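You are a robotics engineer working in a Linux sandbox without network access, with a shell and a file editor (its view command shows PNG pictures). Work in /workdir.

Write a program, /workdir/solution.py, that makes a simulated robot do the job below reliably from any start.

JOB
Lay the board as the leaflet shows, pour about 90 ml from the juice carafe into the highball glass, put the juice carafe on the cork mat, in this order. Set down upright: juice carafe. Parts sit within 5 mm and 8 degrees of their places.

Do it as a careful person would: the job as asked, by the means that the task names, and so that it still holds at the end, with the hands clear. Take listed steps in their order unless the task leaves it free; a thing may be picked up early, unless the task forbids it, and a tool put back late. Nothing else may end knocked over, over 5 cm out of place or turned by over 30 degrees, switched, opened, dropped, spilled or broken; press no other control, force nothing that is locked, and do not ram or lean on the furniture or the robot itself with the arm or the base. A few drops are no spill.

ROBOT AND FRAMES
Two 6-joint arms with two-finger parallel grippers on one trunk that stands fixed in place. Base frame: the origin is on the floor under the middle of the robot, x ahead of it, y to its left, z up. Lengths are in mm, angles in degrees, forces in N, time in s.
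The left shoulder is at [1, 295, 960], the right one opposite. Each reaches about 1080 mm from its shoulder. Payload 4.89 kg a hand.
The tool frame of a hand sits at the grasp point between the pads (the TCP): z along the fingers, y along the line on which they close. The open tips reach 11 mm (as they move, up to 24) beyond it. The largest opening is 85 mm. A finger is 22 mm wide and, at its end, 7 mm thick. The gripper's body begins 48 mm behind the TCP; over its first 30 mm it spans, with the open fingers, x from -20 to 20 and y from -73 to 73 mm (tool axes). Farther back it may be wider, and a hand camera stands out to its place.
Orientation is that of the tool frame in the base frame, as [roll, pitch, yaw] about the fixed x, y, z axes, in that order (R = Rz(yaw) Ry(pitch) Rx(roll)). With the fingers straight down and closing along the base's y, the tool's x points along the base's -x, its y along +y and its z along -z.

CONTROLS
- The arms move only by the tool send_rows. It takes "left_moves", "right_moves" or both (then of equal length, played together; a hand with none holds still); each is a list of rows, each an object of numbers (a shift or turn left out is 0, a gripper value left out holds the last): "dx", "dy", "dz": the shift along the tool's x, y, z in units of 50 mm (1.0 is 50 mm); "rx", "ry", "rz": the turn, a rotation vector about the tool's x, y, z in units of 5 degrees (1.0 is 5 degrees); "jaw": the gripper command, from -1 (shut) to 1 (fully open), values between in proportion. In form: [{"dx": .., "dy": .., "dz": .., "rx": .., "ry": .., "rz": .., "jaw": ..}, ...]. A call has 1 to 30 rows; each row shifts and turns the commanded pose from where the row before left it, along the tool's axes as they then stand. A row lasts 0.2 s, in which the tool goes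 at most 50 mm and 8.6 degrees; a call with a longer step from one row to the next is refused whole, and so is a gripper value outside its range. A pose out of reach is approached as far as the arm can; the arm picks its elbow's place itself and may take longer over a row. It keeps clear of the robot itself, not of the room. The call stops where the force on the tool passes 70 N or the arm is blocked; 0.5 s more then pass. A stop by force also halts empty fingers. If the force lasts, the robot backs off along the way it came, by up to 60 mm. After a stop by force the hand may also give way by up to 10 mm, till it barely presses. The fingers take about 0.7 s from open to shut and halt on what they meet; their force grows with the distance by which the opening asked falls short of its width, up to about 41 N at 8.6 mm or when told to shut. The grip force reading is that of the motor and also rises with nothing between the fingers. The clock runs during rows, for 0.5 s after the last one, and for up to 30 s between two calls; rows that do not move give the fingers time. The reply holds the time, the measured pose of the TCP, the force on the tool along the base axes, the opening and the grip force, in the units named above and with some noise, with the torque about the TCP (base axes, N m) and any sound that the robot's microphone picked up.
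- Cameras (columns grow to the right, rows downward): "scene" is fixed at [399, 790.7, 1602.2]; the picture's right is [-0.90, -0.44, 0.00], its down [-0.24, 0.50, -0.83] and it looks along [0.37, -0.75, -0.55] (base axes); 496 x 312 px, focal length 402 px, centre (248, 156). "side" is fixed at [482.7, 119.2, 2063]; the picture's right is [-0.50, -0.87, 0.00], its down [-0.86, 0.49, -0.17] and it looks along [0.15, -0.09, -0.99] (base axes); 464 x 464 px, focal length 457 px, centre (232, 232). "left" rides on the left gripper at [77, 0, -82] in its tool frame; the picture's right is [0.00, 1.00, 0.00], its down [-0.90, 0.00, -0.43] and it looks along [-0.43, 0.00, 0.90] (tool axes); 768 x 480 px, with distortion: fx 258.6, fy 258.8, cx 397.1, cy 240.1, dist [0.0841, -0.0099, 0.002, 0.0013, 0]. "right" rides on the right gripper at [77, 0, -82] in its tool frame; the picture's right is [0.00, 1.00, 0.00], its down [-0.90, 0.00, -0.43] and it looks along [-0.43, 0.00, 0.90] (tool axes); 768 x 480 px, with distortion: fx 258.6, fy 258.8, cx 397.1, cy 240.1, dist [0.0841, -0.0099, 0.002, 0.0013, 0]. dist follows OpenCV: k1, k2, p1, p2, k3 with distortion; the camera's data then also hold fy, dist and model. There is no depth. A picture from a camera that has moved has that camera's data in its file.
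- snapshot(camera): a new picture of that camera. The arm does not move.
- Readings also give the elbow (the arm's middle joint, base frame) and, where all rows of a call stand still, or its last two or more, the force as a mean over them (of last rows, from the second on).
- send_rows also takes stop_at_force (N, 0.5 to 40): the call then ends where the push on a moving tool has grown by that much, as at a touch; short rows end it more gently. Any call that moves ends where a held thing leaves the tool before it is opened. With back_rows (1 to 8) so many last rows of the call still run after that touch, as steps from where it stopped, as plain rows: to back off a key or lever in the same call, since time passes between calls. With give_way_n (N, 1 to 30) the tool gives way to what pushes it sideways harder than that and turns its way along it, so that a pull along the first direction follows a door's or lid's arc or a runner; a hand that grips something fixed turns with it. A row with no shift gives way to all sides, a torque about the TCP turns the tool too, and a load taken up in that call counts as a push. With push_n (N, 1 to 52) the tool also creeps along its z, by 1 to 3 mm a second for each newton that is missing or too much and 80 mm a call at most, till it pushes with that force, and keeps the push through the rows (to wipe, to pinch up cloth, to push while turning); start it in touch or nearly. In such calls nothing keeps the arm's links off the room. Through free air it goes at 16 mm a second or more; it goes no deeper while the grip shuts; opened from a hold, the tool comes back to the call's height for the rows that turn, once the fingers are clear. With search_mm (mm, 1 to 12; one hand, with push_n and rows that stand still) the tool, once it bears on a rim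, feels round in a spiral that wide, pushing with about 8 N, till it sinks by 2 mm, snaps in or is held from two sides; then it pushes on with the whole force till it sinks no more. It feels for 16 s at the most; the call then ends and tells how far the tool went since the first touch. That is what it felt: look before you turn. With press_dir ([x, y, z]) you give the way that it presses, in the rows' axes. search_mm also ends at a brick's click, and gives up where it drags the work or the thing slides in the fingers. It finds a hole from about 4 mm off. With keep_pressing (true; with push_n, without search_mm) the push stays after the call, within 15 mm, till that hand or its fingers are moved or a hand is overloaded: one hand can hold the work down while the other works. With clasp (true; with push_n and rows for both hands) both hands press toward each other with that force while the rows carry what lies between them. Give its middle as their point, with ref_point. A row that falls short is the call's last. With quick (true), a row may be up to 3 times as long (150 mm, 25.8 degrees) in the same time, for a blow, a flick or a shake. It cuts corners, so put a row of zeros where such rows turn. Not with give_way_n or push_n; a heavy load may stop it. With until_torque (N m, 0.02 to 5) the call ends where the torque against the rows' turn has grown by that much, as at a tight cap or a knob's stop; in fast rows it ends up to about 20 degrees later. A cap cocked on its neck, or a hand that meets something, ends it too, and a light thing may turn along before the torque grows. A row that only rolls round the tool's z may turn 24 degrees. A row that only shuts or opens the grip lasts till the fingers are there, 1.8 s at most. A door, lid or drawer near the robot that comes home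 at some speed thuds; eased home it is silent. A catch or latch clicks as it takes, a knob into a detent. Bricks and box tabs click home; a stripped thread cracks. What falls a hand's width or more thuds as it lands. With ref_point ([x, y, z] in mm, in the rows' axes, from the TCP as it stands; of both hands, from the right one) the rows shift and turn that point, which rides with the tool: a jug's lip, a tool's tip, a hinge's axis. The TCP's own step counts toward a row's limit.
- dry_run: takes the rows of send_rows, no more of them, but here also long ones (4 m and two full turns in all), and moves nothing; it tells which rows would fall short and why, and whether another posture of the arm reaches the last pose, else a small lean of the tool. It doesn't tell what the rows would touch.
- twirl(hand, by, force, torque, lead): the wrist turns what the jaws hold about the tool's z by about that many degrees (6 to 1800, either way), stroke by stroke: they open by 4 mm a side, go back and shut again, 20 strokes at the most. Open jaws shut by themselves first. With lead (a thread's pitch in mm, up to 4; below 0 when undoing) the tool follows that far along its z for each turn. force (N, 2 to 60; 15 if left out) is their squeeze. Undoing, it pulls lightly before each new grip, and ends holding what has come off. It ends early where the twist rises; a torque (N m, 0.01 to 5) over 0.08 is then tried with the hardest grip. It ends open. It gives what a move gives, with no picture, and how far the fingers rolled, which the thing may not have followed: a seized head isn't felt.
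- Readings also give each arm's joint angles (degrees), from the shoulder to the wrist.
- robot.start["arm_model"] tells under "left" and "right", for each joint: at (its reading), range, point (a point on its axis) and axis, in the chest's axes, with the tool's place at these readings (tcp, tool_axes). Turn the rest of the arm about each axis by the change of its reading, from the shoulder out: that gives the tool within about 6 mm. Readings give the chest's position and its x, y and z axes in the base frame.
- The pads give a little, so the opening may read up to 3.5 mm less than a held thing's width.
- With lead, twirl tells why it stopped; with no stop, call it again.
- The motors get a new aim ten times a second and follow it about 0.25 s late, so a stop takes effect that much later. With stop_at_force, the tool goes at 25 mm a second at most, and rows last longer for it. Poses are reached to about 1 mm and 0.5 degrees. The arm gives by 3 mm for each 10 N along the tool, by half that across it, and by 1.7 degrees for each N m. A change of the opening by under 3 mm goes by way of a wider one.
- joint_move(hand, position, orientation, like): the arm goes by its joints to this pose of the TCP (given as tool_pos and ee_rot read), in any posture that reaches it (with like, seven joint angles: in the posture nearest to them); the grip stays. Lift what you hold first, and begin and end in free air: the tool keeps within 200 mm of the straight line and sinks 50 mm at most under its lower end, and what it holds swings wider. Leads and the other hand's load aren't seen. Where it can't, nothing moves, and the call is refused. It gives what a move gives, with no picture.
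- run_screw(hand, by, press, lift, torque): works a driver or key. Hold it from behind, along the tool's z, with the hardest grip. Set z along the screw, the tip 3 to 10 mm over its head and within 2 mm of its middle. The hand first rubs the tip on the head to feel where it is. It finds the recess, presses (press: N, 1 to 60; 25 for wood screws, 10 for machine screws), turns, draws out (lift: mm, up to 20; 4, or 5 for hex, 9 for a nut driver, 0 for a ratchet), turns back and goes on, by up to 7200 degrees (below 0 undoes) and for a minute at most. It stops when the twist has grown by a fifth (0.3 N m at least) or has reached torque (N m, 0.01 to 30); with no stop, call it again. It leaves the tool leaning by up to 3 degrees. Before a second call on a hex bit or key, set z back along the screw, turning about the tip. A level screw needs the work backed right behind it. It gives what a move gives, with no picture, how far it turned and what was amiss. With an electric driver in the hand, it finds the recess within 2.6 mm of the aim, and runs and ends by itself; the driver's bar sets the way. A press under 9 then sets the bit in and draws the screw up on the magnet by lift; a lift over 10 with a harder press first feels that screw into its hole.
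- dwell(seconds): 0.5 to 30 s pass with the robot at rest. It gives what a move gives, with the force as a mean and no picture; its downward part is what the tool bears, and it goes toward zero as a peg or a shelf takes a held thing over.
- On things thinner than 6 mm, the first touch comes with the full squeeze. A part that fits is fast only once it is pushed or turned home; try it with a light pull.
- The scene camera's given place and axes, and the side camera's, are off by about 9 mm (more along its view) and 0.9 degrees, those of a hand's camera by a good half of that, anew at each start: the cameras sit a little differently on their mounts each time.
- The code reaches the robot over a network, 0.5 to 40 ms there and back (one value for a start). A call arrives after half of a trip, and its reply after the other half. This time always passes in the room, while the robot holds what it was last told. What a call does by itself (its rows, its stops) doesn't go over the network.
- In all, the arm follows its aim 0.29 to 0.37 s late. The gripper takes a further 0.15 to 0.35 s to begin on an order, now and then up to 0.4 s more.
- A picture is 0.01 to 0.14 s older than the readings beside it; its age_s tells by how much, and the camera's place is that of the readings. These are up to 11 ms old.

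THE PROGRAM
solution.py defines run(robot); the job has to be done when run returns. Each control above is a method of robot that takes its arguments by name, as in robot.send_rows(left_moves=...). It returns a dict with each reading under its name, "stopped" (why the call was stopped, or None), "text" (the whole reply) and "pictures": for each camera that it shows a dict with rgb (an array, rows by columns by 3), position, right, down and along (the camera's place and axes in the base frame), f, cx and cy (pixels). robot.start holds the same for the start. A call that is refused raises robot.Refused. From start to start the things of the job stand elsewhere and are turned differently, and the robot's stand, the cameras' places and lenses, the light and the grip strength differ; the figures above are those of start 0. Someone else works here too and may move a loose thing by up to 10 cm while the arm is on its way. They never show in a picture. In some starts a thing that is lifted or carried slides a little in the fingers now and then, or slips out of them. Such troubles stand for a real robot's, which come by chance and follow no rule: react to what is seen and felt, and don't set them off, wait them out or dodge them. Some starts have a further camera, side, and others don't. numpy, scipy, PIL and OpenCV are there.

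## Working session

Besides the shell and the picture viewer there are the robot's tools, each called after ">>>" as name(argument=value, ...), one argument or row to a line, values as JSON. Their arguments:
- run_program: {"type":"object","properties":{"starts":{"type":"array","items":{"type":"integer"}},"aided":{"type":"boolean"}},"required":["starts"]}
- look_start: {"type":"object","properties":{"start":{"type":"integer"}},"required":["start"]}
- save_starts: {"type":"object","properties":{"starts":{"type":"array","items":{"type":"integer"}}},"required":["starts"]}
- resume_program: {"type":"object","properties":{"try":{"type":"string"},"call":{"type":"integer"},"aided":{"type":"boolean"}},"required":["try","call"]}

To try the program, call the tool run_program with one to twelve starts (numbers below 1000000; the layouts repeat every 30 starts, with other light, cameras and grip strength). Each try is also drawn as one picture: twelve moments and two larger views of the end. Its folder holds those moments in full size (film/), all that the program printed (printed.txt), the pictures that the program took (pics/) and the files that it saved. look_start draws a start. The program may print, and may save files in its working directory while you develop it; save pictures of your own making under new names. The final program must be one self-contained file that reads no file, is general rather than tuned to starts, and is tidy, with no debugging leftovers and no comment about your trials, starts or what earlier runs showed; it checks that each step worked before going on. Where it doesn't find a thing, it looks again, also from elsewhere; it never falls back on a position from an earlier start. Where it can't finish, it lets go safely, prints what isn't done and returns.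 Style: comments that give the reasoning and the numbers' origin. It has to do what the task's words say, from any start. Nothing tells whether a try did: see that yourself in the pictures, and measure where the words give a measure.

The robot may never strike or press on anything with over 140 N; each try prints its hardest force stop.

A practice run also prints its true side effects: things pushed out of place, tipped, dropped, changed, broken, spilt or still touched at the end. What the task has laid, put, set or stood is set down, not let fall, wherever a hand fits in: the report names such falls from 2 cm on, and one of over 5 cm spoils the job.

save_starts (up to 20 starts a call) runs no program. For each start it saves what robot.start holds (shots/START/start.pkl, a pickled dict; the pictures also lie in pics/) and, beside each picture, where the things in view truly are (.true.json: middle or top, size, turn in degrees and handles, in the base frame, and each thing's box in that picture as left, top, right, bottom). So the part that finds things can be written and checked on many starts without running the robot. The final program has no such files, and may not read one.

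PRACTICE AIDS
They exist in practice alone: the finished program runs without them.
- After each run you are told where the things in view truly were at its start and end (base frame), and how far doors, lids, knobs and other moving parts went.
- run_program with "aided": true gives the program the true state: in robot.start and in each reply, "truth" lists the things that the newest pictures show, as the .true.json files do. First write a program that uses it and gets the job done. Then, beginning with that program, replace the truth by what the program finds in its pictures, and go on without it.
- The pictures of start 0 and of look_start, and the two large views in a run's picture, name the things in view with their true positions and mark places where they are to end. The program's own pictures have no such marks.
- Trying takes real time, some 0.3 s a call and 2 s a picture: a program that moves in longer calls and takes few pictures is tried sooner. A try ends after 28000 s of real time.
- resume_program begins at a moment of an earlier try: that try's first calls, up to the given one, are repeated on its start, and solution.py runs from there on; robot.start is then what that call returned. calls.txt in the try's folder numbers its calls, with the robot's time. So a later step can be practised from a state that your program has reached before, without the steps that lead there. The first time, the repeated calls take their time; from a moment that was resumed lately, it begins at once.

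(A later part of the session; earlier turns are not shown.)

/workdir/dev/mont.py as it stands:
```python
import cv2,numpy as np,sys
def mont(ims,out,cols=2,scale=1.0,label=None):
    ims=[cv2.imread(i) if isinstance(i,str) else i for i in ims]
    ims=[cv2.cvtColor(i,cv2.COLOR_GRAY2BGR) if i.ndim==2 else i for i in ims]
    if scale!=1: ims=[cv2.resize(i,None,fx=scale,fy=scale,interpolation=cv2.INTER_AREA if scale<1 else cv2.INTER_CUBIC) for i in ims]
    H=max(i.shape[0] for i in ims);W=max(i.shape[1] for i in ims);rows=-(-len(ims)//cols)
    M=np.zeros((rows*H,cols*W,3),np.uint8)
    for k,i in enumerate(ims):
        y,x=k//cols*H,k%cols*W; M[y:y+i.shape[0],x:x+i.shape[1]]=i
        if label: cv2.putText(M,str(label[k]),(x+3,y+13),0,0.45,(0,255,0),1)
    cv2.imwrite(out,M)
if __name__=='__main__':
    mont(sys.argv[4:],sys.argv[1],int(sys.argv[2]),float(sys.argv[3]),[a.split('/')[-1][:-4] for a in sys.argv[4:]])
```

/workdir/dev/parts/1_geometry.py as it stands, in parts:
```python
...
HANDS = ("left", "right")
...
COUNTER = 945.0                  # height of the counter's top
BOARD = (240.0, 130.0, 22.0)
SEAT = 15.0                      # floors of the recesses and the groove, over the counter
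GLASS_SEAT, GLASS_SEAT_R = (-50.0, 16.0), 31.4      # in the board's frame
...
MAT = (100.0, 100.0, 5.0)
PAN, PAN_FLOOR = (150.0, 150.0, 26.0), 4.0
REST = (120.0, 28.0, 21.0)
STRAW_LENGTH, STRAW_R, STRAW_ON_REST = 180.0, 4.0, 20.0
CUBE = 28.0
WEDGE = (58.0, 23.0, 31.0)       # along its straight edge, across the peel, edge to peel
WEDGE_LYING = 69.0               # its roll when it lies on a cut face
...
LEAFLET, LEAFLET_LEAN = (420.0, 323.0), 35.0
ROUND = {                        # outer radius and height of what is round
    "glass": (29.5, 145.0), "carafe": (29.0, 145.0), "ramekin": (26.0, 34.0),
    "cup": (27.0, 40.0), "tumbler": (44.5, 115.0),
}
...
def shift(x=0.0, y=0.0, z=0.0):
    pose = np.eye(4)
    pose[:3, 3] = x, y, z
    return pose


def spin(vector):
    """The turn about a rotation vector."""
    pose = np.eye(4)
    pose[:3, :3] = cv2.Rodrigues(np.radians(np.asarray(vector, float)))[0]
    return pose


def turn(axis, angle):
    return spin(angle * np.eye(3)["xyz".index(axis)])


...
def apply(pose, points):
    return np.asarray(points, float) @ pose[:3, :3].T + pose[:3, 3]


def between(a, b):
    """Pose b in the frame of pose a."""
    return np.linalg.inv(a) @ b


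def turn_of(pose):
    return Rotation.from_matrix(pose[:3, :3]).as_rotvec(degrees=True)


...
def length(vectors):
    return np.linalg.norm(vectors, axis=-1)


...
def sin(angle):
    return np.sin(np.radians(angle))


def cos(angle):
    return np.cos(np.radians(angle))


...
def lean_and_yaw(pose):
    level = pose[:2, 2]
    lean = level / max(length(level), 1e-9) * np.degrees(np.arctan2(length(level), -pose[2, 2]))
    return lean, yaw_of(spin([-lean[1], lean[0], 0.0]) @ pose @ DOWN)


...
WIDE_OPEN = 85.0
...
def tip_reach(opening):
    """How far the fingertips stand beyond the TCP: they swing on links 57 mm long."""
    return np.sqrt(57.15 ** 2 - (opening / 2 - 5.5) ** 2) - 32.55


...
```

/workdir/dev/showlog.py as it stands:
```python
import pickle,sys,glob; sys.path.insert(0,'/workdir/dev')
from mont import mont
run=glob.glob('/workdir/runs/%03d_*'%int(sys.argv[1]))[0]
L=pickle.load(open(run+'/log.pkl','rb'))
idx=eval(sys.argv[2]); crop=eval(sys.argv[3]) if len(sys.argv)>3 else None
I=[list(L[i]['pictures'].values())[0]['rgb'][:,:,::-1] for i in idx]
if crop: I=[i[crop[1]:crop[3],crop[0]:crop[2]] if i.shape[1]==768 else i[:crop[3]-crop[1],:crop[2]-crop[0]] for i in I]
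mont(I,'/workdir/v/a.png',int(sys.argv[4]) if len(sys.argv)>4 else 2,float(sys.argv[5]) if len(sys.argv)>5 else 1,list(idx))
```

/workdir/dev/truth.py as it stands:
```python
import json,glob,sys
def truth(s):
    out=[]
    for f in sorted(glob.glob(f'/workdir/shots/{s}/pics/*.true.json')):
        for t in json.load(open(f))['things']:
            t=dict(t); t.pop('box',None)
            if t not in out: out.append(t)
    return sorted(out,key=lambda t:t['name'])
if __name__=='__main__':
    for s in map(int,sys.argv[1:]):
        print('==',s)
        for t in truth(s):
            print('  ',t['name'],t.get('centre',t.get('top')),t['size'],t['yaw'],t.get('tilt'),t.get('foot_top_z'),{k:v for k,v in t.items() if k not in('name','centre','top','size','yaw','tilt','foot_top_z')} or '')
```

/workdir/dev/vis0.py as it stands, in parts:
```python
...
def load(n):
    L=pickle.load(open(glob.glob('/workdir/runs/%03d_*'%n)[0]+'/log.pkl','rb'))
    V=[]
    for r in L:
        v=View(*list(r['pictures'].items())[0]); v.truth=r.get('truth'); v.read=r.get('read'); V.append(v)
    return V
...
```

View /workdir/v/a.png

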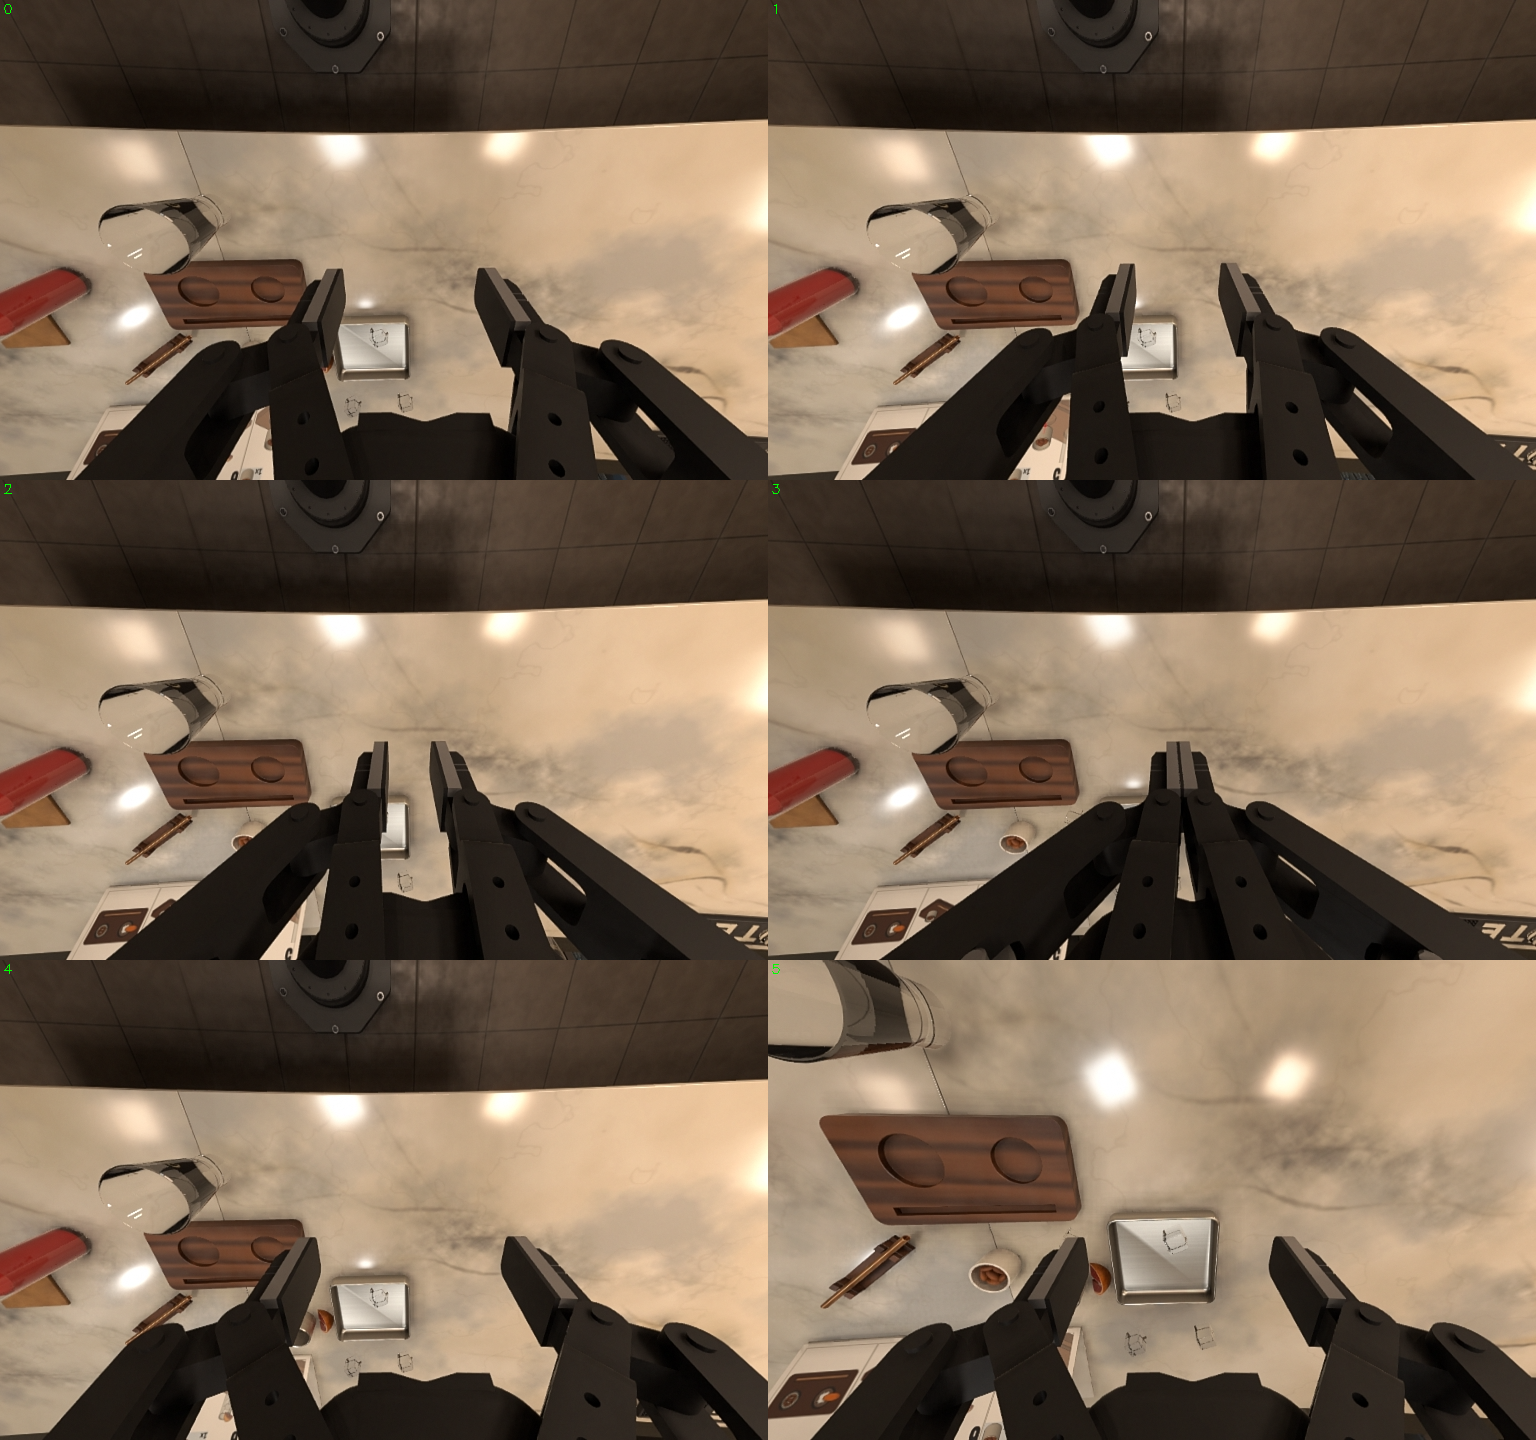

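```bash
cd /workdir; python3 dev/showlog.py 6 '[8,9,11,12,16,18]' '(84,0,684,400)' 2 1.0
```

```text
(no output)
```

View /workdir/v/a.png

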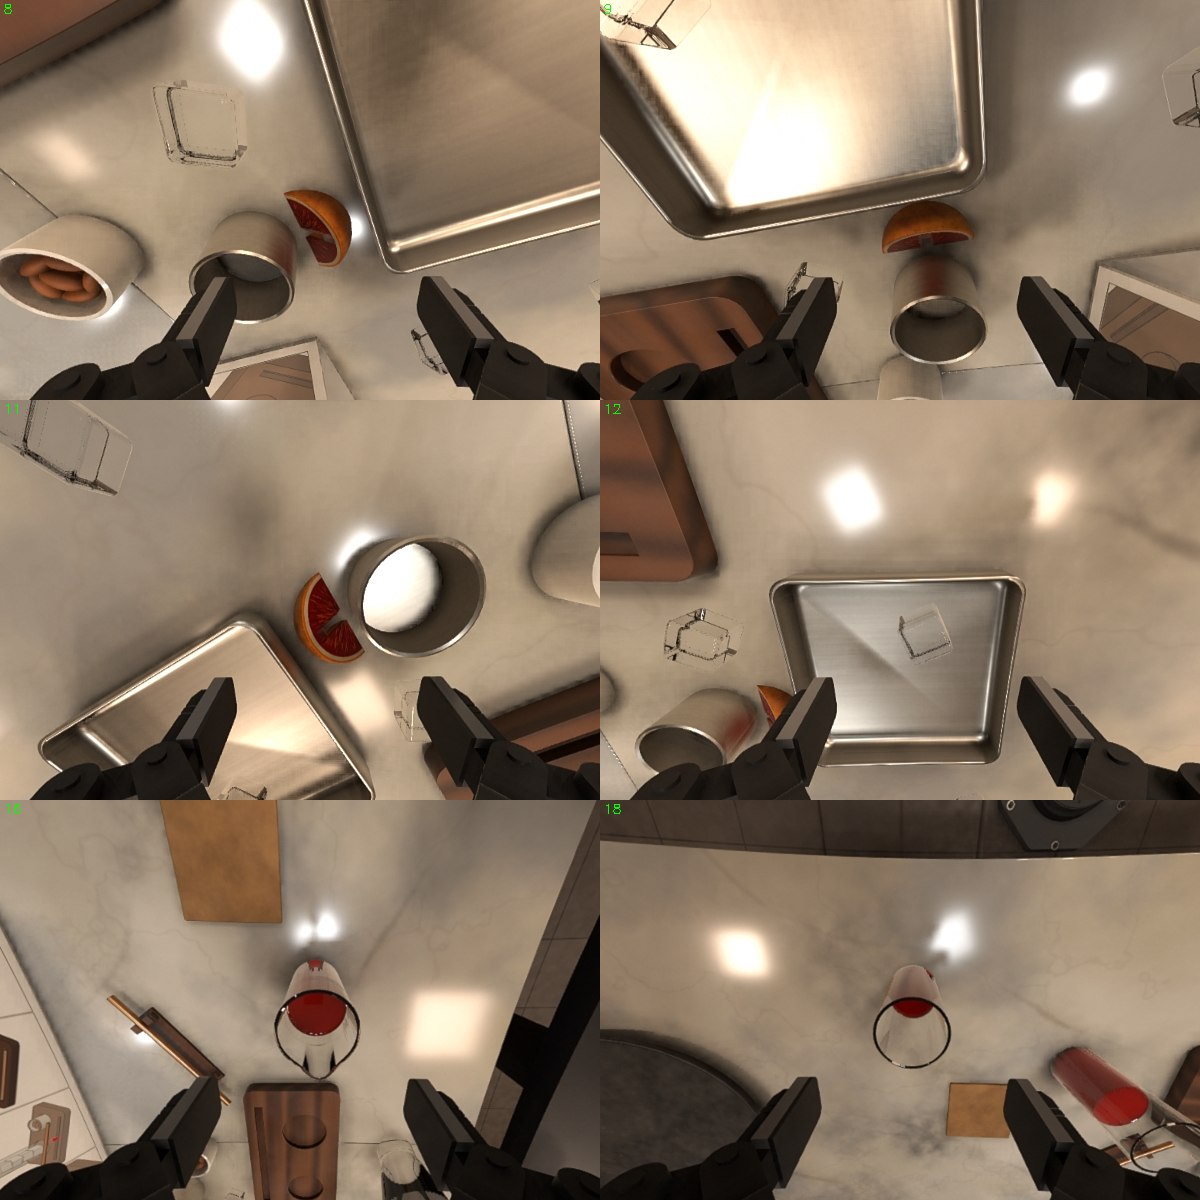

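```bash
cd /workdir; python3 - <<'E'
import pickle,numpy as np
np.set_printoptions(suppress=True,precision=3,linewidth=180)
exec(open('dev/parts/1_geometry.py').read())
for s in (0,1,16,22):
    d=pickle.load(open(f'shots/{s}/start.pkl','rb'))
    if s==0:
        print(d.keys()); m=d['arm_model']; print({k:(v if k not in('left','right') else list(v.keys()) if isinstance(v,dict) else len(v)) for k,v in m.items()}); print(m['left'])
    for h in HANDS:
        T=shift(*d[h+'_tool_pos']); T[:3,:3]=Rotation.from_euler('xyz',d[h+'_ee_rot'],degrees=True).as_matrix()
        p=d['pictures'][h]; C=shift(*p['position']); C[:3,:3]=np.c_[p['right'],p['down'],p['along']]
        print(s,h,between(T,C)[:3,2:].T.ravel(),p['f'],p['cx'],p['cy'],p['rgb'].shape,d['chest position'],d['pictures']['scene']['rgb'].shape,d['pictures']['scene'].get('dist'))
L=pickle.load(open('runs/006_start2/log.pkl','rb'))
for t in L[5]['truth']: print(t)
E
```

```text
dict_keys(['stopped', 'text', 'time', 'left_tool_pos', 'left_ee_rot', 'left_ft_force', 'left_wrist_torque', 'left_width', 'left_gripper_force', 'left_joint angles', 'left_elbow', 'right_tool_pos', 'right_ee_rot', 'right_ft_force', 'right_wrist_torque', 'right_width', 'right_gripper_force', 'right_joint angles', 'right_elbow', 'chest position', 'chest axes', 'pictures', 'arm_model'])
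{'left': ['at', 'range', 'point', 'axis', 'slides', 'tcp', 'tool_axes'], 'right': ['at', 'range', 'point', 'axis', 'slides', 'tcp', 'tool_axes']}
{'at': [25.37, -4.57, 0.0, 63.86, 59.29, 89.98, 25.36], 'range': [[-170.0, 170.0], [-95.0, 112.0], [0.0, 0.0], [2.0, 164.0], [-66.0, 273.0], [-170.0, 170.0], [-175.0, 175.0]], 'point': [[60.0, 420.0, 0.0], [0.9, 295.3, 0.0], [0.9, 295.3, 0.0], [26.4, 428.2, 423.6], [330.9, 283.8, 623.9], [276.5, 169.1, 623.9], [366.8, 126.2, 523.9]], 'axis': [[0.0, 0.0, -1.0], [0.4284, 0.9036, 0.0], [0.0, 0.0, 0.0], [0.4284, 0.9036, 0.0], [-0.4284, -0.9036, 0.0], [0.9036, -0.4284, 0.0], [0.0001, 0.0003, 1.0]], 'slides': [False, False, False, False, False, False, False], 'tcp': [366.8, 126.1, 381.8], 'tool_axes': [[-1.0, 0.0002, 0.0001], [0.0002, 1.0, -0.0003], [-0.0001, -0.0003, -1.0]]}
0 left [ -0.43    0.001   0.903  76.3    -2.    -81.1  ] 258.6 397.1 240.1 (480, 768, 3) [-0.1, -0.1, 959.9] (312, 496, 3) None
0 right [ -0.43    0.001   0.903  76.4    -0.6   -80.8  ] 258.6 397.1 240.1 (480, 768, 3) [-0.1, -0.1, 959.9] (312, 496, 3) None
1 left [ -0.429  -0.001   0.903  76.7    -1.    -81.   ] 258.6 397.1 240.1 (480, 768, 3) [-0.1, 0.2, 960.1] (312, 496, 3) None
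1 right [ -0.429  -0.001   0.903  76.9    -0.6   -80.9  ] 258.6 397.1 240.1 (480, 768, 3) [-0.1, 0.2, 960.1] (312, 496, 3) None
16 left [ -0.43    0.001   0.903  78.4     0.    -81.3  ] 258.6 397.1 240.1 (480, 768, 3) [0.0, 0.0, 960.0] (312, 496, 3) None
16 right [ -0.429   0.001   0.903  77.6    -0.1   -80.7  ] 258.6 397.1 240.1 (480, 768, 3) [0.0, 0.0, 960.0] (312, 496, 3) None
22 left [ -0.43    0.      0.903  75.7    -0.6   -81.1  ] 258.6 397.1 240.1 (480, 768, 3) [-0.0, -0.1, 959.9] (312, 496, 3) None
22 right [ -0.43    0.      0.903  76.3    -0.4   -80.9  ] 258.6 397.1 240.1 (480, 768, 3) [-0.0, -0.1, 959.9] (312, 496, 3) None
{'name': 'serving board', 'centre': [663.0, -40.0, 956.0], 'size': [240.0, 130.0, 22.0], 'yaw': 91.0, 'tilt': 0, 'foot_top_z': [945.0, 967.0]}
{'name': 'highball glass', 'centre': [532.0, -517.0, 1017.0], 'size': [59.0, 59.0, 145.0], 'yaw': 52.0, 'tilt': 0, 'foot_top_z': [945.0, 1090.0]}
{'name': 'large ice cube', 'centre': [767.0, 64.0, 959.0], 'size': [28.0, 28.0, 28.0], 'yaw': 153.0, 'tilt': 0, 'foot_top_z': [945.0, 973.0]}
{'name': 'large ice cube', 'centre': [970.0, 142.0, 959.0], 'size': [28.0, 28.0, 28.0], 'yaw': -63.0, 'tilt': 0, 'foot_top_z': [945.0, 973.0]}
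{'name': 'large ice cube', 'centre': [955.0, 259.0, 959.0], 'size': [28.0, 28.0, 28.0], 'yaw': -68.0, 'tilt': 0, 'foot_top_z': [945.0, 973.0]}
{'name': 'large ice cube', 'centre': [761.0, 208.0, 963.0], 'size': [28.0, 28.0, 28.0], 'yaw': 114.0, 'tilt': 0, 'foot_top_z': [949.0, 977.0]}
{'name': 'notched orange wedge', 'centre': [841.0, 92.0, 951.0], 'size': [58.0, 23.0, 31.0], 'yaw': 1.0, 'tilt': 69, 'foot_top_z': [935.0, 967.0]}
{'name': 'almond ramekin', 'centre': [808.0, -46.0, 962.0], 'size': [52.0, 52.0, 34.0], 'yaw': -128.0, 'tilt': 0, 'foot_top_z': [945.0, 979.0]}
{'name': 'copper straw', 'centre': [803.0, -211.0, 965.0], 'size': [180.0, 8.0, 8.0], 'yaw': -53.0, 'tilt': 0, 'foot_top_z': [961.0, 969.0]}
{'name': 'juice carafe', 'centre': [634.0, -296.0, 1018.0], 'size': [58.0, 58.0, 145.0], 'yaw': -176.0, 'tilt': 0, 'foot_top_z': [945.0, 1090.0]}
{'name': 'cork mat', 'top': [720.0, -410.0, 950.0], 'size': [100.0, 100.0], 'yaw': -90.0}
{'name': 'ice pan', 'centre': [798.0, 192.0, 958.0], 'size': [150.0, 150.0, 26.0], 'yaw': -89.0, 'tilt': 0, 'foot_top_z': [945.0, 971.0]}
{'name': 'rocks glass', 'centre': [510.0, -40.0, 1002.0], 'size': [89.0, 89.0, 115.0], 'yaw': -79.0, 'tilt': 0, 'foot_top_z': [945.0, 1060.0]}
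{'name': 'garnish cup', 'centre': [840.0, 46.0, 965.0], 'size': [54.0, 54.0, 40.0], 'yaw': -90.0, 'tilt': 0, 'foot_top_z': [945.0, 985.0]}
```

```bash
cd /workdir; cat > dev/parts/2_things.py <<'E'


# ---------------------------------------------------------------- the things' shapes
# A thing's frame sits under its middle, x along its length (the carafe's: toward the spout).
# The straw's sits at its centre, the wedge's on its straight edge with z toward the peel,
# and the leaflet's under its front edge with x pointing to its back.

def ring(radius, z, count=48, centre=(0.0, 0.0)):
    around = np.arange(count) * 360.0 / count
    return np.c_[radius * cos(around) + centre[0], radius * sin(around) + centre[1], z + 0 * around]


def corners(size):
    return np.array(list(product((-0.5, 0.5), (-0.5, 0.5), (0.0, 1.0)))) * size


def block(size, frame=np.eye(4)):
    """A function that gives the distance from a box standing on the frame's origin."""
    into, half = np.linalg.inv(frame @ shift(z=size[2] / 2)), np.array(size) / 2
    return lambda points: length(np.maximum(np.abs(apply(into, points)) - half, 0))


def tube(radius, height, wall=2.0):
    """A function that gives the distance from an upright tube."""
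    return lambda points: np.hypot(
        np.maximum(np.abs(length(points[..., :2]) - radius + wall / 2) - wall / 2, 0),
        np.maximum(points[..., 2] - height, 0))


LEAFLET_BLOCK = (60.0, *LEAFLET), turn("y", LEAFLET_LEAN) @ shift(x=30.0)
SOLIDS = {
    "board": [block(BOARD)], "mat": [block(MAT)], "cube": [block([CUBE] * 3)],
    "wedge": [block(WEDGE)], "leaflet": [block(*LEAFLET_BLOCK)],
    "straw": [block((STRAW_LENGTH, 2 * STRAW_R, 2 * STRAW_R), shift(z=-STRAW_R))],
    "rest": [block((*REST[:2], 8.0))] + [block((12.0, *REST[1:]), shift(x)) for x in (-50, 50)],
    "pan": [block((4.0, *PAN[1:]), turn("z", a) @ shift(PAN[0] / 2 - 2)) for a in range(0, 360, 90)],
    **{kind: [tube(*size)] for kind, size in ROUND.items()},
}
SURFACE = {                      # points whose convex hull is the thing
    "board": corners(BOARD), "mat": corners(MAT), "cube": corners([CUBE] * 3),
    "rest": corners(REST), "pan": corners(PAN),
    "leaflet": apply(LEAFLET_BLOCK[1], corners(LEAFLET_BLOCK[0])),
    "wedge": np.array([(WEDGE[0] / 2 * cos(a), WEDGE[2] * sin(a) * cos(b), WEDGE[2] * sin(a) * sin(b))
                       for a in range(0, 181, 12)
                       for b in np.linspace(WEDGE_LYING, 180 - WEDGE_LYING, 4)]),
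    "straw": np.vstack([ring(STRAW_R, x, 6)[:, ::-1]
                        for x in np.linspace(-0.5, 0.5, 11) * STRAW_LENGTH]),
    **{kind: np.vstack([ring(radius, z, 16) for z in np.linspace(0, height, 2 + int(height // 30))])
       for kind, (radius, height) in ROUND.items()},
}


class Thing:
    """A thing as last seen; while it is held, in_hand is its pose in the tool frame."""

    def __init__(self, kind, pose):
        self.kind, self.pose, self.in_hand = kind, pose, None

    def surface(self):
        return apply(self.pose, SURFACE[self.kind])

    def distance(self, points):
        local = apply(np.linalg.inv(self.pose), points)
        return np.min([solid(local) for solid in SOLIDS[self.kind]], 0)
E
cat > dev/parts/3_cameras.py <<'E'


# ---------------------------------------------------------------- cameras

def blur(image, sigma):
    return cv2.GaussianBlur(np.asarray(image, np.float32), (0, 0), sigma)


def disc(radius):
    return cv2.getStructuringElement(cv2.MORPH_ELLIPSE, (2 * radius + 1, 2 * radius + 1))


def sample(image, pixels):
    """The image at pixels of any shape; zero outside it."""
    flat = pixels.reshape(-1, pixels.shape[-2], 2).astype(np.float32)
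    values = cv2.remap(image, flat, None, cv2.INTER_LINEAR)
    return values.reshape(pixels.shape[:-1] + image.shape[2:])


def level_grid(low, high, z, step):
    """Points of a level plane, x along the first axis."""
    x, y = np.meshgrid(*[np.arange(a, b + step, step) for a, b in zip(low, high)], indexing="ij")
    return np.stack([x, y, z + 0 * x], -1)


def stated_pose(picture):
    pose = shift(*picture["position"])
    axes = np.c_[picture["right"], picture["down"], picture["along"]]
    pose[:3, :3] = Rotation.from_matrix(axes).as_matrix()
    return pose


class Camera:
    """A lens, the error of its stated place, and the colour in which it shows the marble."""

    def __init__(self, picture, tool=None):
        self.shape = picture["rgb"].shape[:2]
        self.focal = np.array([picture["f"], picture.get("fy", picture["f"])])
        self.centre = np.array([picture["cx"], picture["cy"]]) - 0.5    # stated from pixel corners
        self.warp = np.array(picture.get("dist", np.zeros(5)), float)
        self.on_tool = None if tool is None else between(tool, stated_pose(picture))
        self.error = np.zeros(6)
        self.balance([picture["rgb"]])

    def balance(self, pictures):
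        """The marble is the brightest large surface; the very brightest pixels mirror lamps."""
        logs = np.log(np.concatenate([rgb[::4, ::4].reshape(-1, 3) for rgb in pictures]) + 8.0)
        order = np.argsort(logs.sum(1))
        self.white = np.median(logs[order[int(0.65 * len(order)):int(0.92 * len(order))]], 0)

    def mount(self):
        return shift(*self.error[:3]) @ spin(self.error[3:])

    def pixels(self, points):
        """Project points given in the camera's frame, by OpenCV's lens model."""
        x, y = np.moveaxis(points[..., :2] / np.maximum(points[..., 2:], 1.0), -1, 0).clip(-4, 4)
        k1, k2, p1, p2, _ = self.warp
        r = np.minimum(x * x + y * y, 4.0)
        gain = 1 + k1 * r + k2 * r * r + 2 * p1 * y + 2 * p2 * x
        return np.stack([x * gain + p2 * r, y * gain + p1 * r], -1) * self.focal + self.centre

    def rays(self, pixels):
        flat = ((pixels - self.centre) / self.focal).reshape(-1, 1, 2)
        ideal = cv2.undistortPointsIter(flat, np.eye(3), self.warp, None, None, (3, 20, 1e-7))
        return np.c_[ideal[:, 0], np.ones(len(flat))].reshape(pixels.shape[:-1] + (3,))

    def cover(self, points, margin=0):
        """The pixels covered by the convex hull of points in the camera's frame."""
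        mask = np.zeros(self.shape, np.uint8)
        ahead = points[points[:, 2] > 5]
        if len(ahead) > 2:
            hull = cv2.convexHull(np.round(self.pixels(ahead)).astype(np.int32))
            cv2.polylines(cv2.fillConvexPoly(mask, hull, 1), [hull], True, 1, 2 * margin + 1)
        return mask > 0

    def past_fingers(self, opening, load=None):
        """1 for the pixels that neither the gripper nor its load hides."""
        if self.on_tool is None:
            return np.ones(self.shape, np.float32)
        eye = self.on_tool @ self.mount()
        coarse = np.dstack(np.meshgrid(*[np.arange(1.5, n, 4) for n in self.shape[::-1]]))
        rays = self.rays(coarse) @ eye[:3, :3].T
        tip, pad = tip_reach(opening), opening / 2
        hidden = np.zeros(coarse.shape[:2], bool)
        for x in (-20, -12, -6, 0, 6, 12, 20):          # slices through the gripper's outline
            hit = eye[:3, 3] + rays * ((x - eye[0, 3]) / np.minimum(rays[..., :1], -1e-3))
            y, z = np.abs(hit[..., 1]), hit[..., 2]
            hidden |= (abs(x) <= 12) & (z < tip + 1) & (y > pad - 1) & (y < pad + 15)
            hidden |= (z < tip - 34) & (y > pad + 2 + (z - tip + 34) * pad / 80) & (y < pad + 40 - z)
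            hidden |= (z < -42) & (y < 80)
        free = cv2.resize(np.float32(~hidden), self.shape[::-1]) > 0.99
        if load:
            free &= ~self.cover(apply(between(eye, load.in_hand), SURFACE[load.kind]), 8)
        return cv2.erode(np.float32(free), disc(2), borderValue=0)


class View:
    """One picture, with the maps that are drawn from it."""

    def __init__(self, camera, picture, opening=WIDE_OPEN):
        self.camera, self.rgb, self.opening = camera, picture["rgb"], opening
        self.stated = stated_pose(picture)

    def pose(self):
        return self.stated @ self.camera.mount()

    def eye(self):
        return self.pose()[:3, 3]

    def local(self, points):
        return apply(np.linalg.inv(self.pose()), points)

    def pixels(self, points):
        return self.camera.pixels(self.local(points))

    def at(self, image, points):
        return sample(image, self.pixels(points))

    def grain(self, points):
        """Millimetres of a level surface to the pixel."""
        away = self.eye() - points
        return length(away) ** 2 / np.maximum(away[..., 2], 1.0) / self.camera.focal[0]

    @cached_property
    def free(self):
        return self.camera.past_fingers(self.opening)

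    @cached_property
    def tones(self):
        """Brightness, red over green, and green over blue, as logarithms, the marble's being 0."""
        red, green, blue = cv2.split(np.float32(np.log(self.rgb + 8.0) - self.camera.white))
        return (red + green + blue) / 3, blur(red - green, 0.8), blur(green - blue, 0.8)

    @cached_property
    def marble(self):
        bright, red, _ = self.tones
        return np.float32((bright > -0.55) & (np.abs(red) < 0.13)) * self.free

    def forget(self):
        """Drop the maps, after the camera has been calibrated."""
        self.__dict__ = {key: vars(self)[key] for key in ("camera", "rgb", "opening", "stated")}


def veins(view, plane):
    """The marble's fine pattern as the view shows it on the plane, and where that is valid."""
    plain = cv2.erode(view.marble * (view.rgb.max(2) < 245), disc(3))
    bright, valid = cv2.split(view.at(np.dstack([view.tones[0], plain]), plane))
    valid = np.float32((valid > 0.99) & (view.grain(plane) < 3.0))
    fine, wide = [blur(bright * valid, s) / (blur(valid, s) + 1e-4) for s in (1.5, 4.0)]
    detail = (fine - wide) * valid
    return np.tanh((detail - blur(detail, 5.0)) / 0.01) * valid, valid


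def vein_matches(views, plane, reach, half=24):
    """Patches of marble found again in a second view: both views, both rays, and a weight."""
    for (a, (pattern_a, valid_a)), (b, (pattern_b, valid_b)) in combinations(
            [(k, veins(view, plane)) for k, view in enumerate(views)], 2):
        shared = cv2.blur(valid_a * valid_b, (2 * half + 1, 2 * half + 1))
        wide = half + reach
        for i, j in np.argwhere(shared[wide:-wide:32, wide:-wide:32] > 0.97) * 32 + wide:
            alike = cv2.matchTemplate(pattern_b[i - wide:i + wide + 1, j - wide:j + wide + 1],
                                      pattern_a[i - half:i + half + 1, j - half:j + half + 1],
                                      cv2.TM_CCOEFF_NORMED)
            u, v = np.unravel_index(alike.argmax(), alike.shape)
            if alike[u, v] < 0.55 or min(u, v) == 0 or max(u, v) == 2 * reach:
                continue
            # A quadric through the peak gives its place between pixels, and how well it is pinned.
            peak = alike[u - 1:u + 2, v - 1:v + 2].astype(float)
            slope = np.array([peak[2, 1] - peak[0, 1], peak[1, 2] - peak[1, 0]]) / 2
            twist = (peak[0, 2] + peak[2, 0] - peak[0, 0] - peak[2, 2]) / 4
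            bend = np.array([[3 * peak[1, 1] - peak[:, 1].sum(), twist],
                             [twist, 3 * peak[1, 1] - peak[1].sum()]])
            if np.linalg.eigvalsh(bend)[0] > 0.01:
                there = plane[i + u - reach, j + v - reach] + [*np.linalg.solve(bend, slope), 0]
                yield (a, b, views[a].local(plane[i, j]), views[b].local(there),
                       np.linalg.cholesky(bend / (0.3 * (1.1 - peak[1, 1]))).T)


def calibrate(views, area):
    """Find how the hand cameras truly sit: only then do all views agree on the marble's veins."""
    cameras = list(dict.fromkeys(view.camera for view in views))
    plane = level_grid(area.min(0)[:2], area.max(0)[:2], COUNTER, 1.0)
    likely = np.tile([4.0, 4.0, 4.0, 0.5, 0.5, 0.5], len(cameras))      # the stated errors

    def misfit(errors):
        for camera, error in zip(cameras, errors.reshape(-1, 6)):
            camera.error = error.copy()
        poses = np.array([view.pose() for view in views])
        hits = []
        for index, rays in ((first, rays_first), (second, rays_second)):
            eyes, ways = poses[index, :3, 3], np.einsum("nij,nj->ni", poses[index, :3, :3], rays)
            hits.append(eyes[:, :2] + ways[:, :2] * (COUNTER - eyes[:, 2:]) / ways[:, 2:])
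        return np.r_[np.einsum("nij,nj->ni", weights, hits[0] - hits[1]).ravel(),
                     0.1 * errors / likely]

    errors = np.concatenate([camera.error for camera in cameras])
    for reach in (20, 4):
        matches = list(vein_matches(views, plane, reach))
        if len(matches) < 40:
            return np.inf
        first, second, rays_first, rays_second, weights = map(np.array, zip(*matches))
        for loss in ("soft_l1", "cauchy"):
            errors = least_squares(misfit, errors, loss=loss, f_scale=0.4).x
        left_over = np.median(np.abs(misfit(errors)))
        for view in views:
            view.forget()
    return left_over


def work_area(views):
    """Points of the counter around the board, from the uncalibrated pictures of the start."""
    plane = level_grid((0, -1300), (1300, 1300), COUNTER, 10.0)
    seen, marble, wood = 0.1, 0.0, 0.0
    for view in views:
        bright, red, yellow = view.tones
        brown = (np.abs(bright + 0.85) < 0.45) & (np.abs(red - 0.28) < 0.2) & (yellow < red + 0.03)
        maps = view.at(np.dstack([view.free, view.marble, brown * view.free]), plane)
        seen, marble, wood = seen + maps[..., 0], marble + maps[..., 1], wood + maps[..., 2]
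    # The board is a brown patch 130 mm wide with marble all round it.
    around = (blur(marble, 14) - blur(marble, 7) / 4) / (blur(seen, 14) - blur(seen, 7) / 4)
    score = blur(wood / (seen + 0.5), 4) * around ** 2
    board = plane[np.unravel_index(score.argmax(), score.shape)]
    near = length(plane - board) < WORK_RADIUS
    slab = cv2.morphologyEx(np.uint8((marble / seen > 0.45) & near), cv2.MORPH_OPEN, disc(3))
    hull = cv2.convexHull(cv2.findNonZero(slab | (length(plane - board) < 250)))
    inside = (cv2.fillConvexPoly(slab, hull, 1) > 0) & near
    return plane[::4, ::4][inside[::4, ::4]]
E
python3 - <<'E'
p='dev/parts/1_geometry.py'
s=open(p).read()
s=s.replace('''BOARD = (240.0, 130.0, 22.0)
''','''WORK_RADIUS = 580.0              # the counter is searched this far around the board
BOARD = (240.0, 130.0, 22.0)
''')
open(p,'w').write(s)
E
cat > dev/lib.py <<'E'
import glob,sys,pickle,time,os
sys.path.insert(0,'/workdir/dev')
for _f in sorted(glob.glob('/workdir/dev/parts/*.py')): exec(compile(open(_f).read(),_f,'exec'))
np.set_printoptions(suppress=True,precision=2,linewidth=180)
from mont import mont
from truth import truth
KINDS={'serving board':'board','highball glass':'glass','large ice cube':'cube','notched orange wedge':'wedge','almond ramekin':'ramekin','copper straw':'straw','juice carafe':'carafe','cork mat':'mat','ice pan':'pan','rocks glass':'tumbler','garnish cup':'cup','straw rest':'rest','drink leaflet':'leaflet'}
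def start(s): return pickle.load(open(f'/workdir/shots/{s}/start.pkl','rb'))
E
python3 - <<'E'
exec(open('/workdir/dev/lib.py').read())
ims=[]
for s in range(30):
    d=start(s); V=[]
    for n,p in d['pictures'].items():
        if n=='side': continue
        T=None
        if n in HANDS:
            T=shift(*d[n+'_tool_pos']); T[:3,:3]=Rotation.from_euler('xyz',d[n+'_ee_rot'],degrees=True).as_matrix()
        V.append(View(Camera(p,T),p))
    t=time.time();A=work_area(V); 
    im=np.zeros((130,260,3),np.uint8)
    for a in A: cv2.circle(im,(int(130-a[1]/10),int(130-a[0]/10)),1,(120,120,120),-1)
    for th in truth(s):
        c=th.get('centre',th.get('top')); cv2.circle(im,(int(130-c[1]/10),int(130-c[0]/10)),2,(0,0,255) if 'board' in th['name'] else (0,255,255),-1)
    ims.append(im)
mont(ims,'v/a.png',5,1,list(range(30))); print(time.time()-t)
L=pickle.load(open('runs/006_start2/log.pkl','rb')); m=pickle.load(open('dev/m6.pkl','rb')); d=start(2)
T=shift(*d['left_tool_pos']); T[:3,:3]=Rotation.from_euler('xyz',d['left_ee_rot'],degrees=True).as_matrix()
c=Camera(d['pictures']['left'],T); c.error=m['left']; print(c.on_tool@c.mount()); ims=[]
for i,w in ((0,60),(2,20),(3,0),(4,85)):
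    v=View(c,L[i]['pictures']['left'],w); im=v.rgb[:,:,::-1].copy(); im[v.free<.5,0]=200; ims.append(im[230:])
mont(ims,'v/b.png',2,.8)
E
grep -n "still\|jaw" runs/006_start2/calls.txt | head -8
```

```text
0.10320448875427246
[[ -0.01  -0.9   -0.43  74.53]
 [  1.    -0.01   0.    -6.38]
 [ -0.    -0.43   0.9  -87.58]
 [  0.     0.     0.     1.  ]]
```

View /workdir/v/a.png

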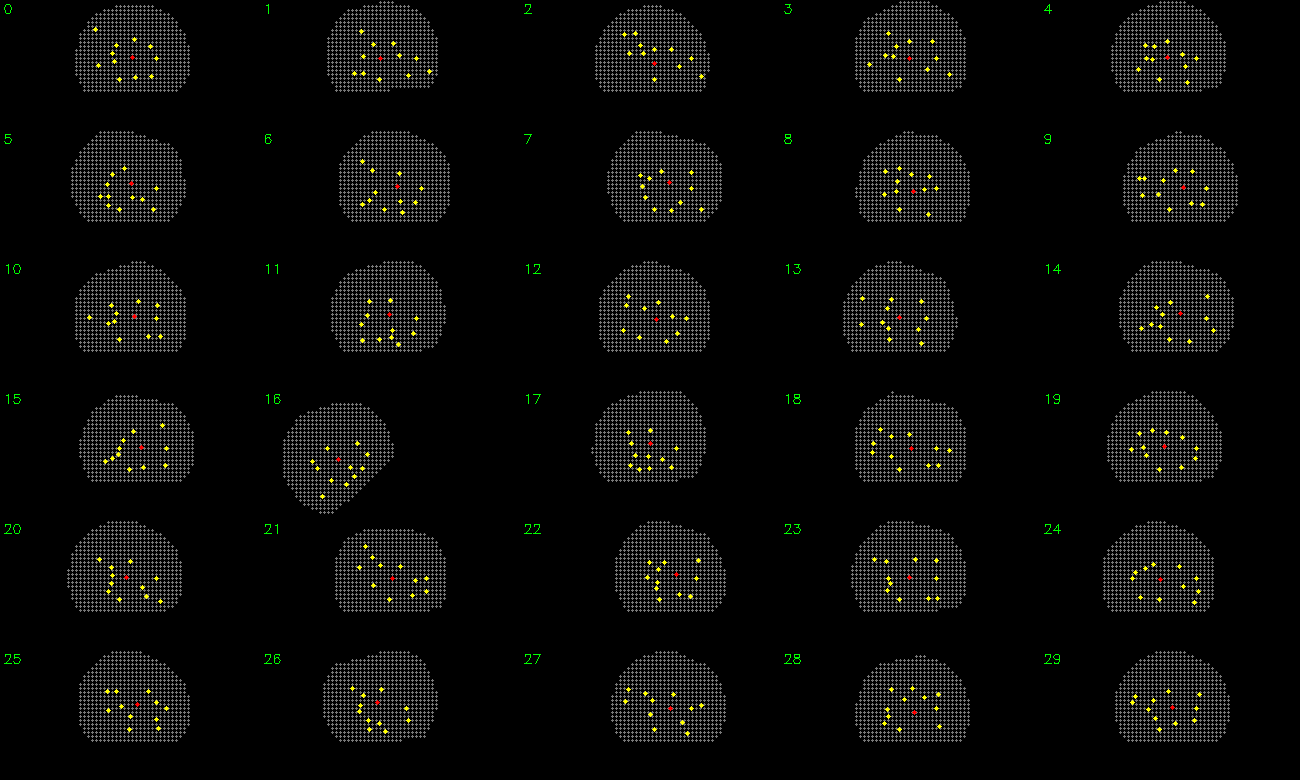

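View /workdir/v/b.png

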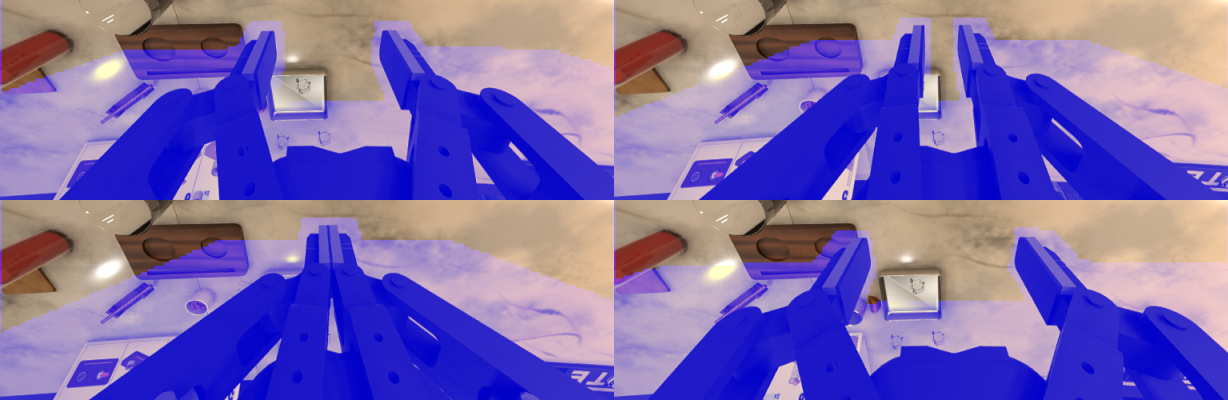

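```bash
cd /workdir; grep -m6 -n "w " runs/006_start2/printed.txt | cut -c1-150; python3 - <<'E'
exec(open('/workdir/dev/lib.py').read())
L=pickle.load(open('runs/006_start2/log.pkl','rb')); m=pickle.load(open('dev/m6.pkl','rb')); d=start(2)
T=shift(*d['left_tool_pos']); T[:3,:3]=Rotation.from_euler('xyz',d['left_ee_rot'],degrees=True).as_matrix()
c=Camera(d['pictures']['left'],T); c.error=m['left']; ims=[]
y,z=np.meshgrid(np.arange(-100,100,1/3),np.arange(40,-90,-1/3)); P=np.stack([12+0*y,y,z],-1)
for i in (4,0,2,3):
    im=sample(L[i]['pictures']['left']['rgb'][:,:,::-1].copy(),c.pixels(apply(np.linalg.inv(c.on_tool@c.mount()),P)))
    im=(255*(im/255)**.6).astype('u1')
    im[::60]=(0,255,0); im[:,::60]=(0,255,0); im[120]=(0,0,255); im[:,300]=(0,0,255); ims.append(im)
mont(ims,'v/b.png',2,1)
E
```

```text
1:go left [ 450.  250. 1250.] err [-0.1  0.2  2. ] [ 0.2  0.1 -0. ] None [5.0, -9.6, 0.0, 82.6, 72.9, 89.8, 5.0] w 85.1 F [-0.2, -0.3, -0.1] [] t 1.7 
42:go left [ 628.4  200.  1179.6] err [ 2.6 -0.6 -1.6] [-0.2  -0.07 -0.  ] None [8.5, 15.1, 0.0, 67.5, 82.2, 90.2, 8.5] w 85.1 F [-0.1, -0.4, 0.8] [] 
45:go left [ 720.1  200.  1153.1] err [-2.6  1.1 -0.1] [ 0.2   0.23 -0.  ] None [7.9, 18.3, 0.0, 71.7, 104.2, 91.8, 7.7] w 85.1 F [-0.8, 1.4, 0.7] [] 
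48:go left [ 835.3  175.4 1088.9] err [ 1.4  0.3 -0.4] [ 0.1   0.03 -0.2 ] None [8.1, 49.9, 0.0, 25.7, 75.2, 90.3, -51.7] w 85.1 F [0.3, -0.2, -0.2] [
51:go left [ 844.3   90.8 1005.8] err [-0.4 -0.5  1.3] [ 0.05 -0.07  0.3 ] None [13.4, 46.6, 0.0, 46.7, 102.9, 88.9, -6.7] w 85.1 F [0.0, -0.1, -0.4] 
54:go left [ 839.6   83.9 1005.2] err [-0.6 -1.  -1.8] [-0.11  0.03 -0.1 ] None [13.0, 53.8, 0.0, 31.3, 85.5, 85.6, -86.8] w 85.1 F [0.4, -0.6, -0.2] 
```

View /workdir/v/b.png

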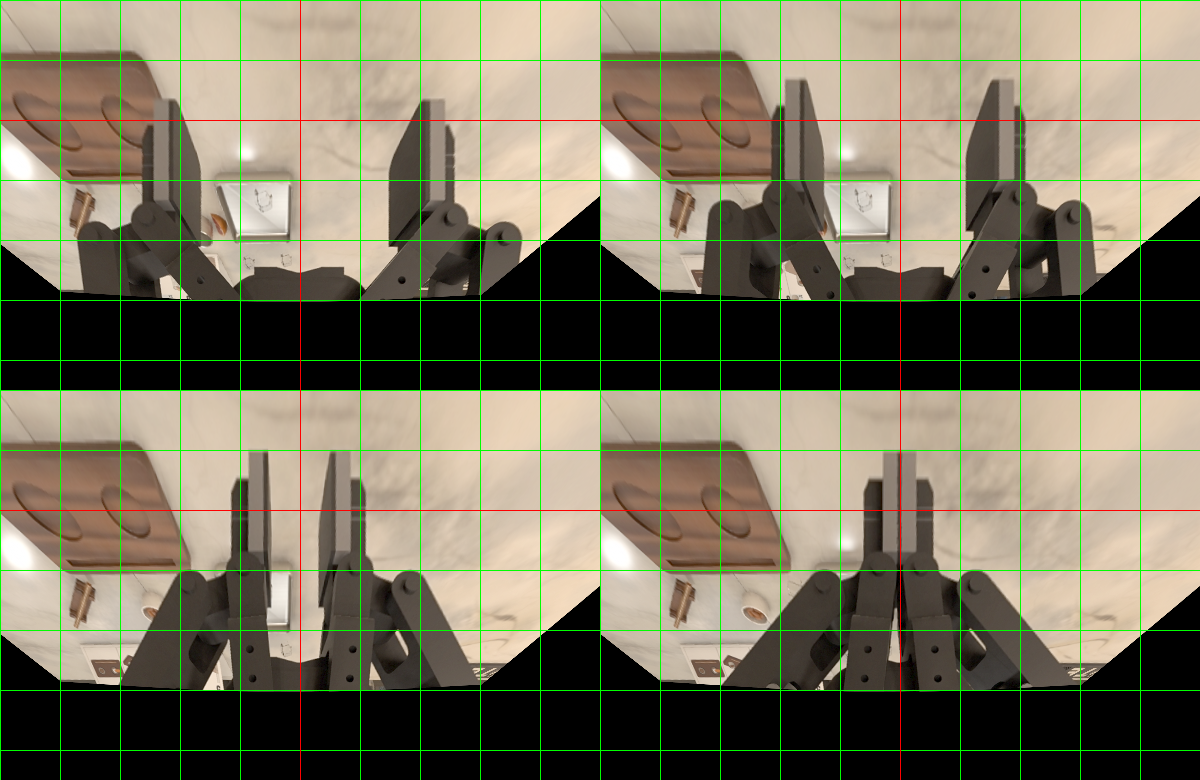

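```bash
cd /workdir; python3 - <<'E'
exec(open('/workdir/dev/lib.py').read())
m=pickle.load(open('dev/m6.pkl','rb')); print(m)
def tool(d,h):
    T=shift(*d[h+'_tool_pos']); T[:3,:3]=Rotation.from_euler('xyz',d[h+'_ee_rot'],degrees=True).as_matrix(); return T
for run,s in (('007_start23',23),('008_start18',18)):
    d=start(s)
    for h in HANDS: print('start',h,between(tool(d,h),stated_pose(d['pictures'][h]))[:3,3])
    for r in pickle.load(open(f'runs/{run}/log.pkl','rb'))[:14]:
        h,p=list(r['pictures'].items())[0]
        if h in HANDS and 'read' in r:
            B=between(tool(r['read'],h),stated_pose(p)); print(h,B[:3,3],turn_of(B),tool(r['read'],h)[:3,3],lean_and_yaw(tool(r['read'],h))[1].round())
E
```

```text
{'left': array([-5.48,  5.51, -4.67, -0.03, -0.04,  0.44]), 'right': array([-0.15,  5.85, -3.59,  0.33,  0.06, -0.53]), 'scene': array([0., 0., 0., 0., 0., 0.]), 'side': array([0., 0., 0., 0., 0., 0.])}
start left [ 78.3  -0.5 -81. ]
start right [ 77.6  -0.1 -80.8]
left [ 75.7    1.16 -80.96] [-20.02 -19.92  88.3 ] [ 735.2  216.  1024.1] 168.0
left [ 75.51   1.2  -81.06] [-20.03 -19.9   88.29] [735.9 215.8 964.6] 168.0
left [ 75.53   1.16 -81.07] [-20.05 -19.9   88.31] [735.9 215.9 964.9] 168.0
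left [ 75.54   0.89 -81.17] [-20.03 -19.9   88.29] [735.6 215.5 994.7] 168.0
left [ 76.52  -1.62 -80.76] [-20.04 -20.03  88.36] [ 561.3  -16.4 1142.5] -90.0
right [ 77.6  -0.7 -80.9] [-19.93 -20.07  88.32] [ 559.6  -78.5 1237.2] -0.0
right [ 77.9   -0.8  -81.16] [-19.92 -20.07  88.31] [ 560.1  -58.  1191.7] -0.0
right [ 77.6   -0.74 -80.81] [-19.94 -20.07  88.3 ] [ 560.   -47.8 1169.1] -0.0
left [ 76.52  -1.62 -80.76] [-20.05 -20.02  88.36] [ 561.3  -16.3 1142.6] -90.0
right [ 77.6   -0.65 -80.76] [-19.94 -20.08  88.3 ] [ 560.   -48.  1169.3] -0.0
right [ 77.6   -0.74 -80.81] [-19.94 -20.08  88.31] [ 560.   -47.9 1169.2] -0.0
right [ 77.8   -0.65 -80.76] [-19.92 -20.07  88.31] [ 559.9  -64.5 1205.7] -0.0
left [ 76.52  -1.62 -80.76] [-20.04 -20.02  88.35] [ 561.3  -16.3 1142.5] -90.0
start left [ 78.2  -0.9 -81.3]
start right [ 77.7  -0.6 -80.5]
right [ 78.14  -0.38 -81.12] [-19.91 -19.88  88.35] [ 695.  -389.8 1129.7] -0.0
right [ 78.23  -0.02 -81.18] [-19.98 -19.87  88.44] [ 734.8   38.4 1097.4] 25.0
right [ 78.22  -0.25 -81.18] [-19.97 -19.87  88.44] [ 734.3   38.8 1161.6] 25.0
left [ 78.78   0.22 -81.43] [-20.02 -19.89  88.43] [ 628.   177.9 1021.5] 44.0
left [ 77.99  -1.61 -81.43] [-19.86 -19.97  88.36] [ 732.    41.  1123.4] -30.0
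left [ 77.81  -1.5  -81.39] [-19.86 -20.01  88.35] [ 731.3   40.6 1177. ] -30.0
left [ 78.41  -1.18 -81.65] [-19.91 -19.9   88.35] [ 905.2  294.9 1033.9] -3.0
left [ 77.73  -1.46 -81.22] [-19.85 -20.01  88.39] [ 730.4   40.6 1123.4] -30.0
left [ 77.55  -1.59 -81.46] [-19.84 -19.97  88.38] [ 730.6   40.8 1177.5] -30.0
left [ 78.16  -1.41 -81.69] [-19.95 -19.92  88.37] [ 671.5  380.9 1028.9] -17.0
left [ 77.87  -1.86 -81.08] [-19.94 -19.91  88.37] [ 732.6   40.6 1123.6] -30.0
left [ 77.83  -2.13 -81.18] [-19.91 -19.9   88.32] [ 728.5   41.3 1178.3] -30.0
```

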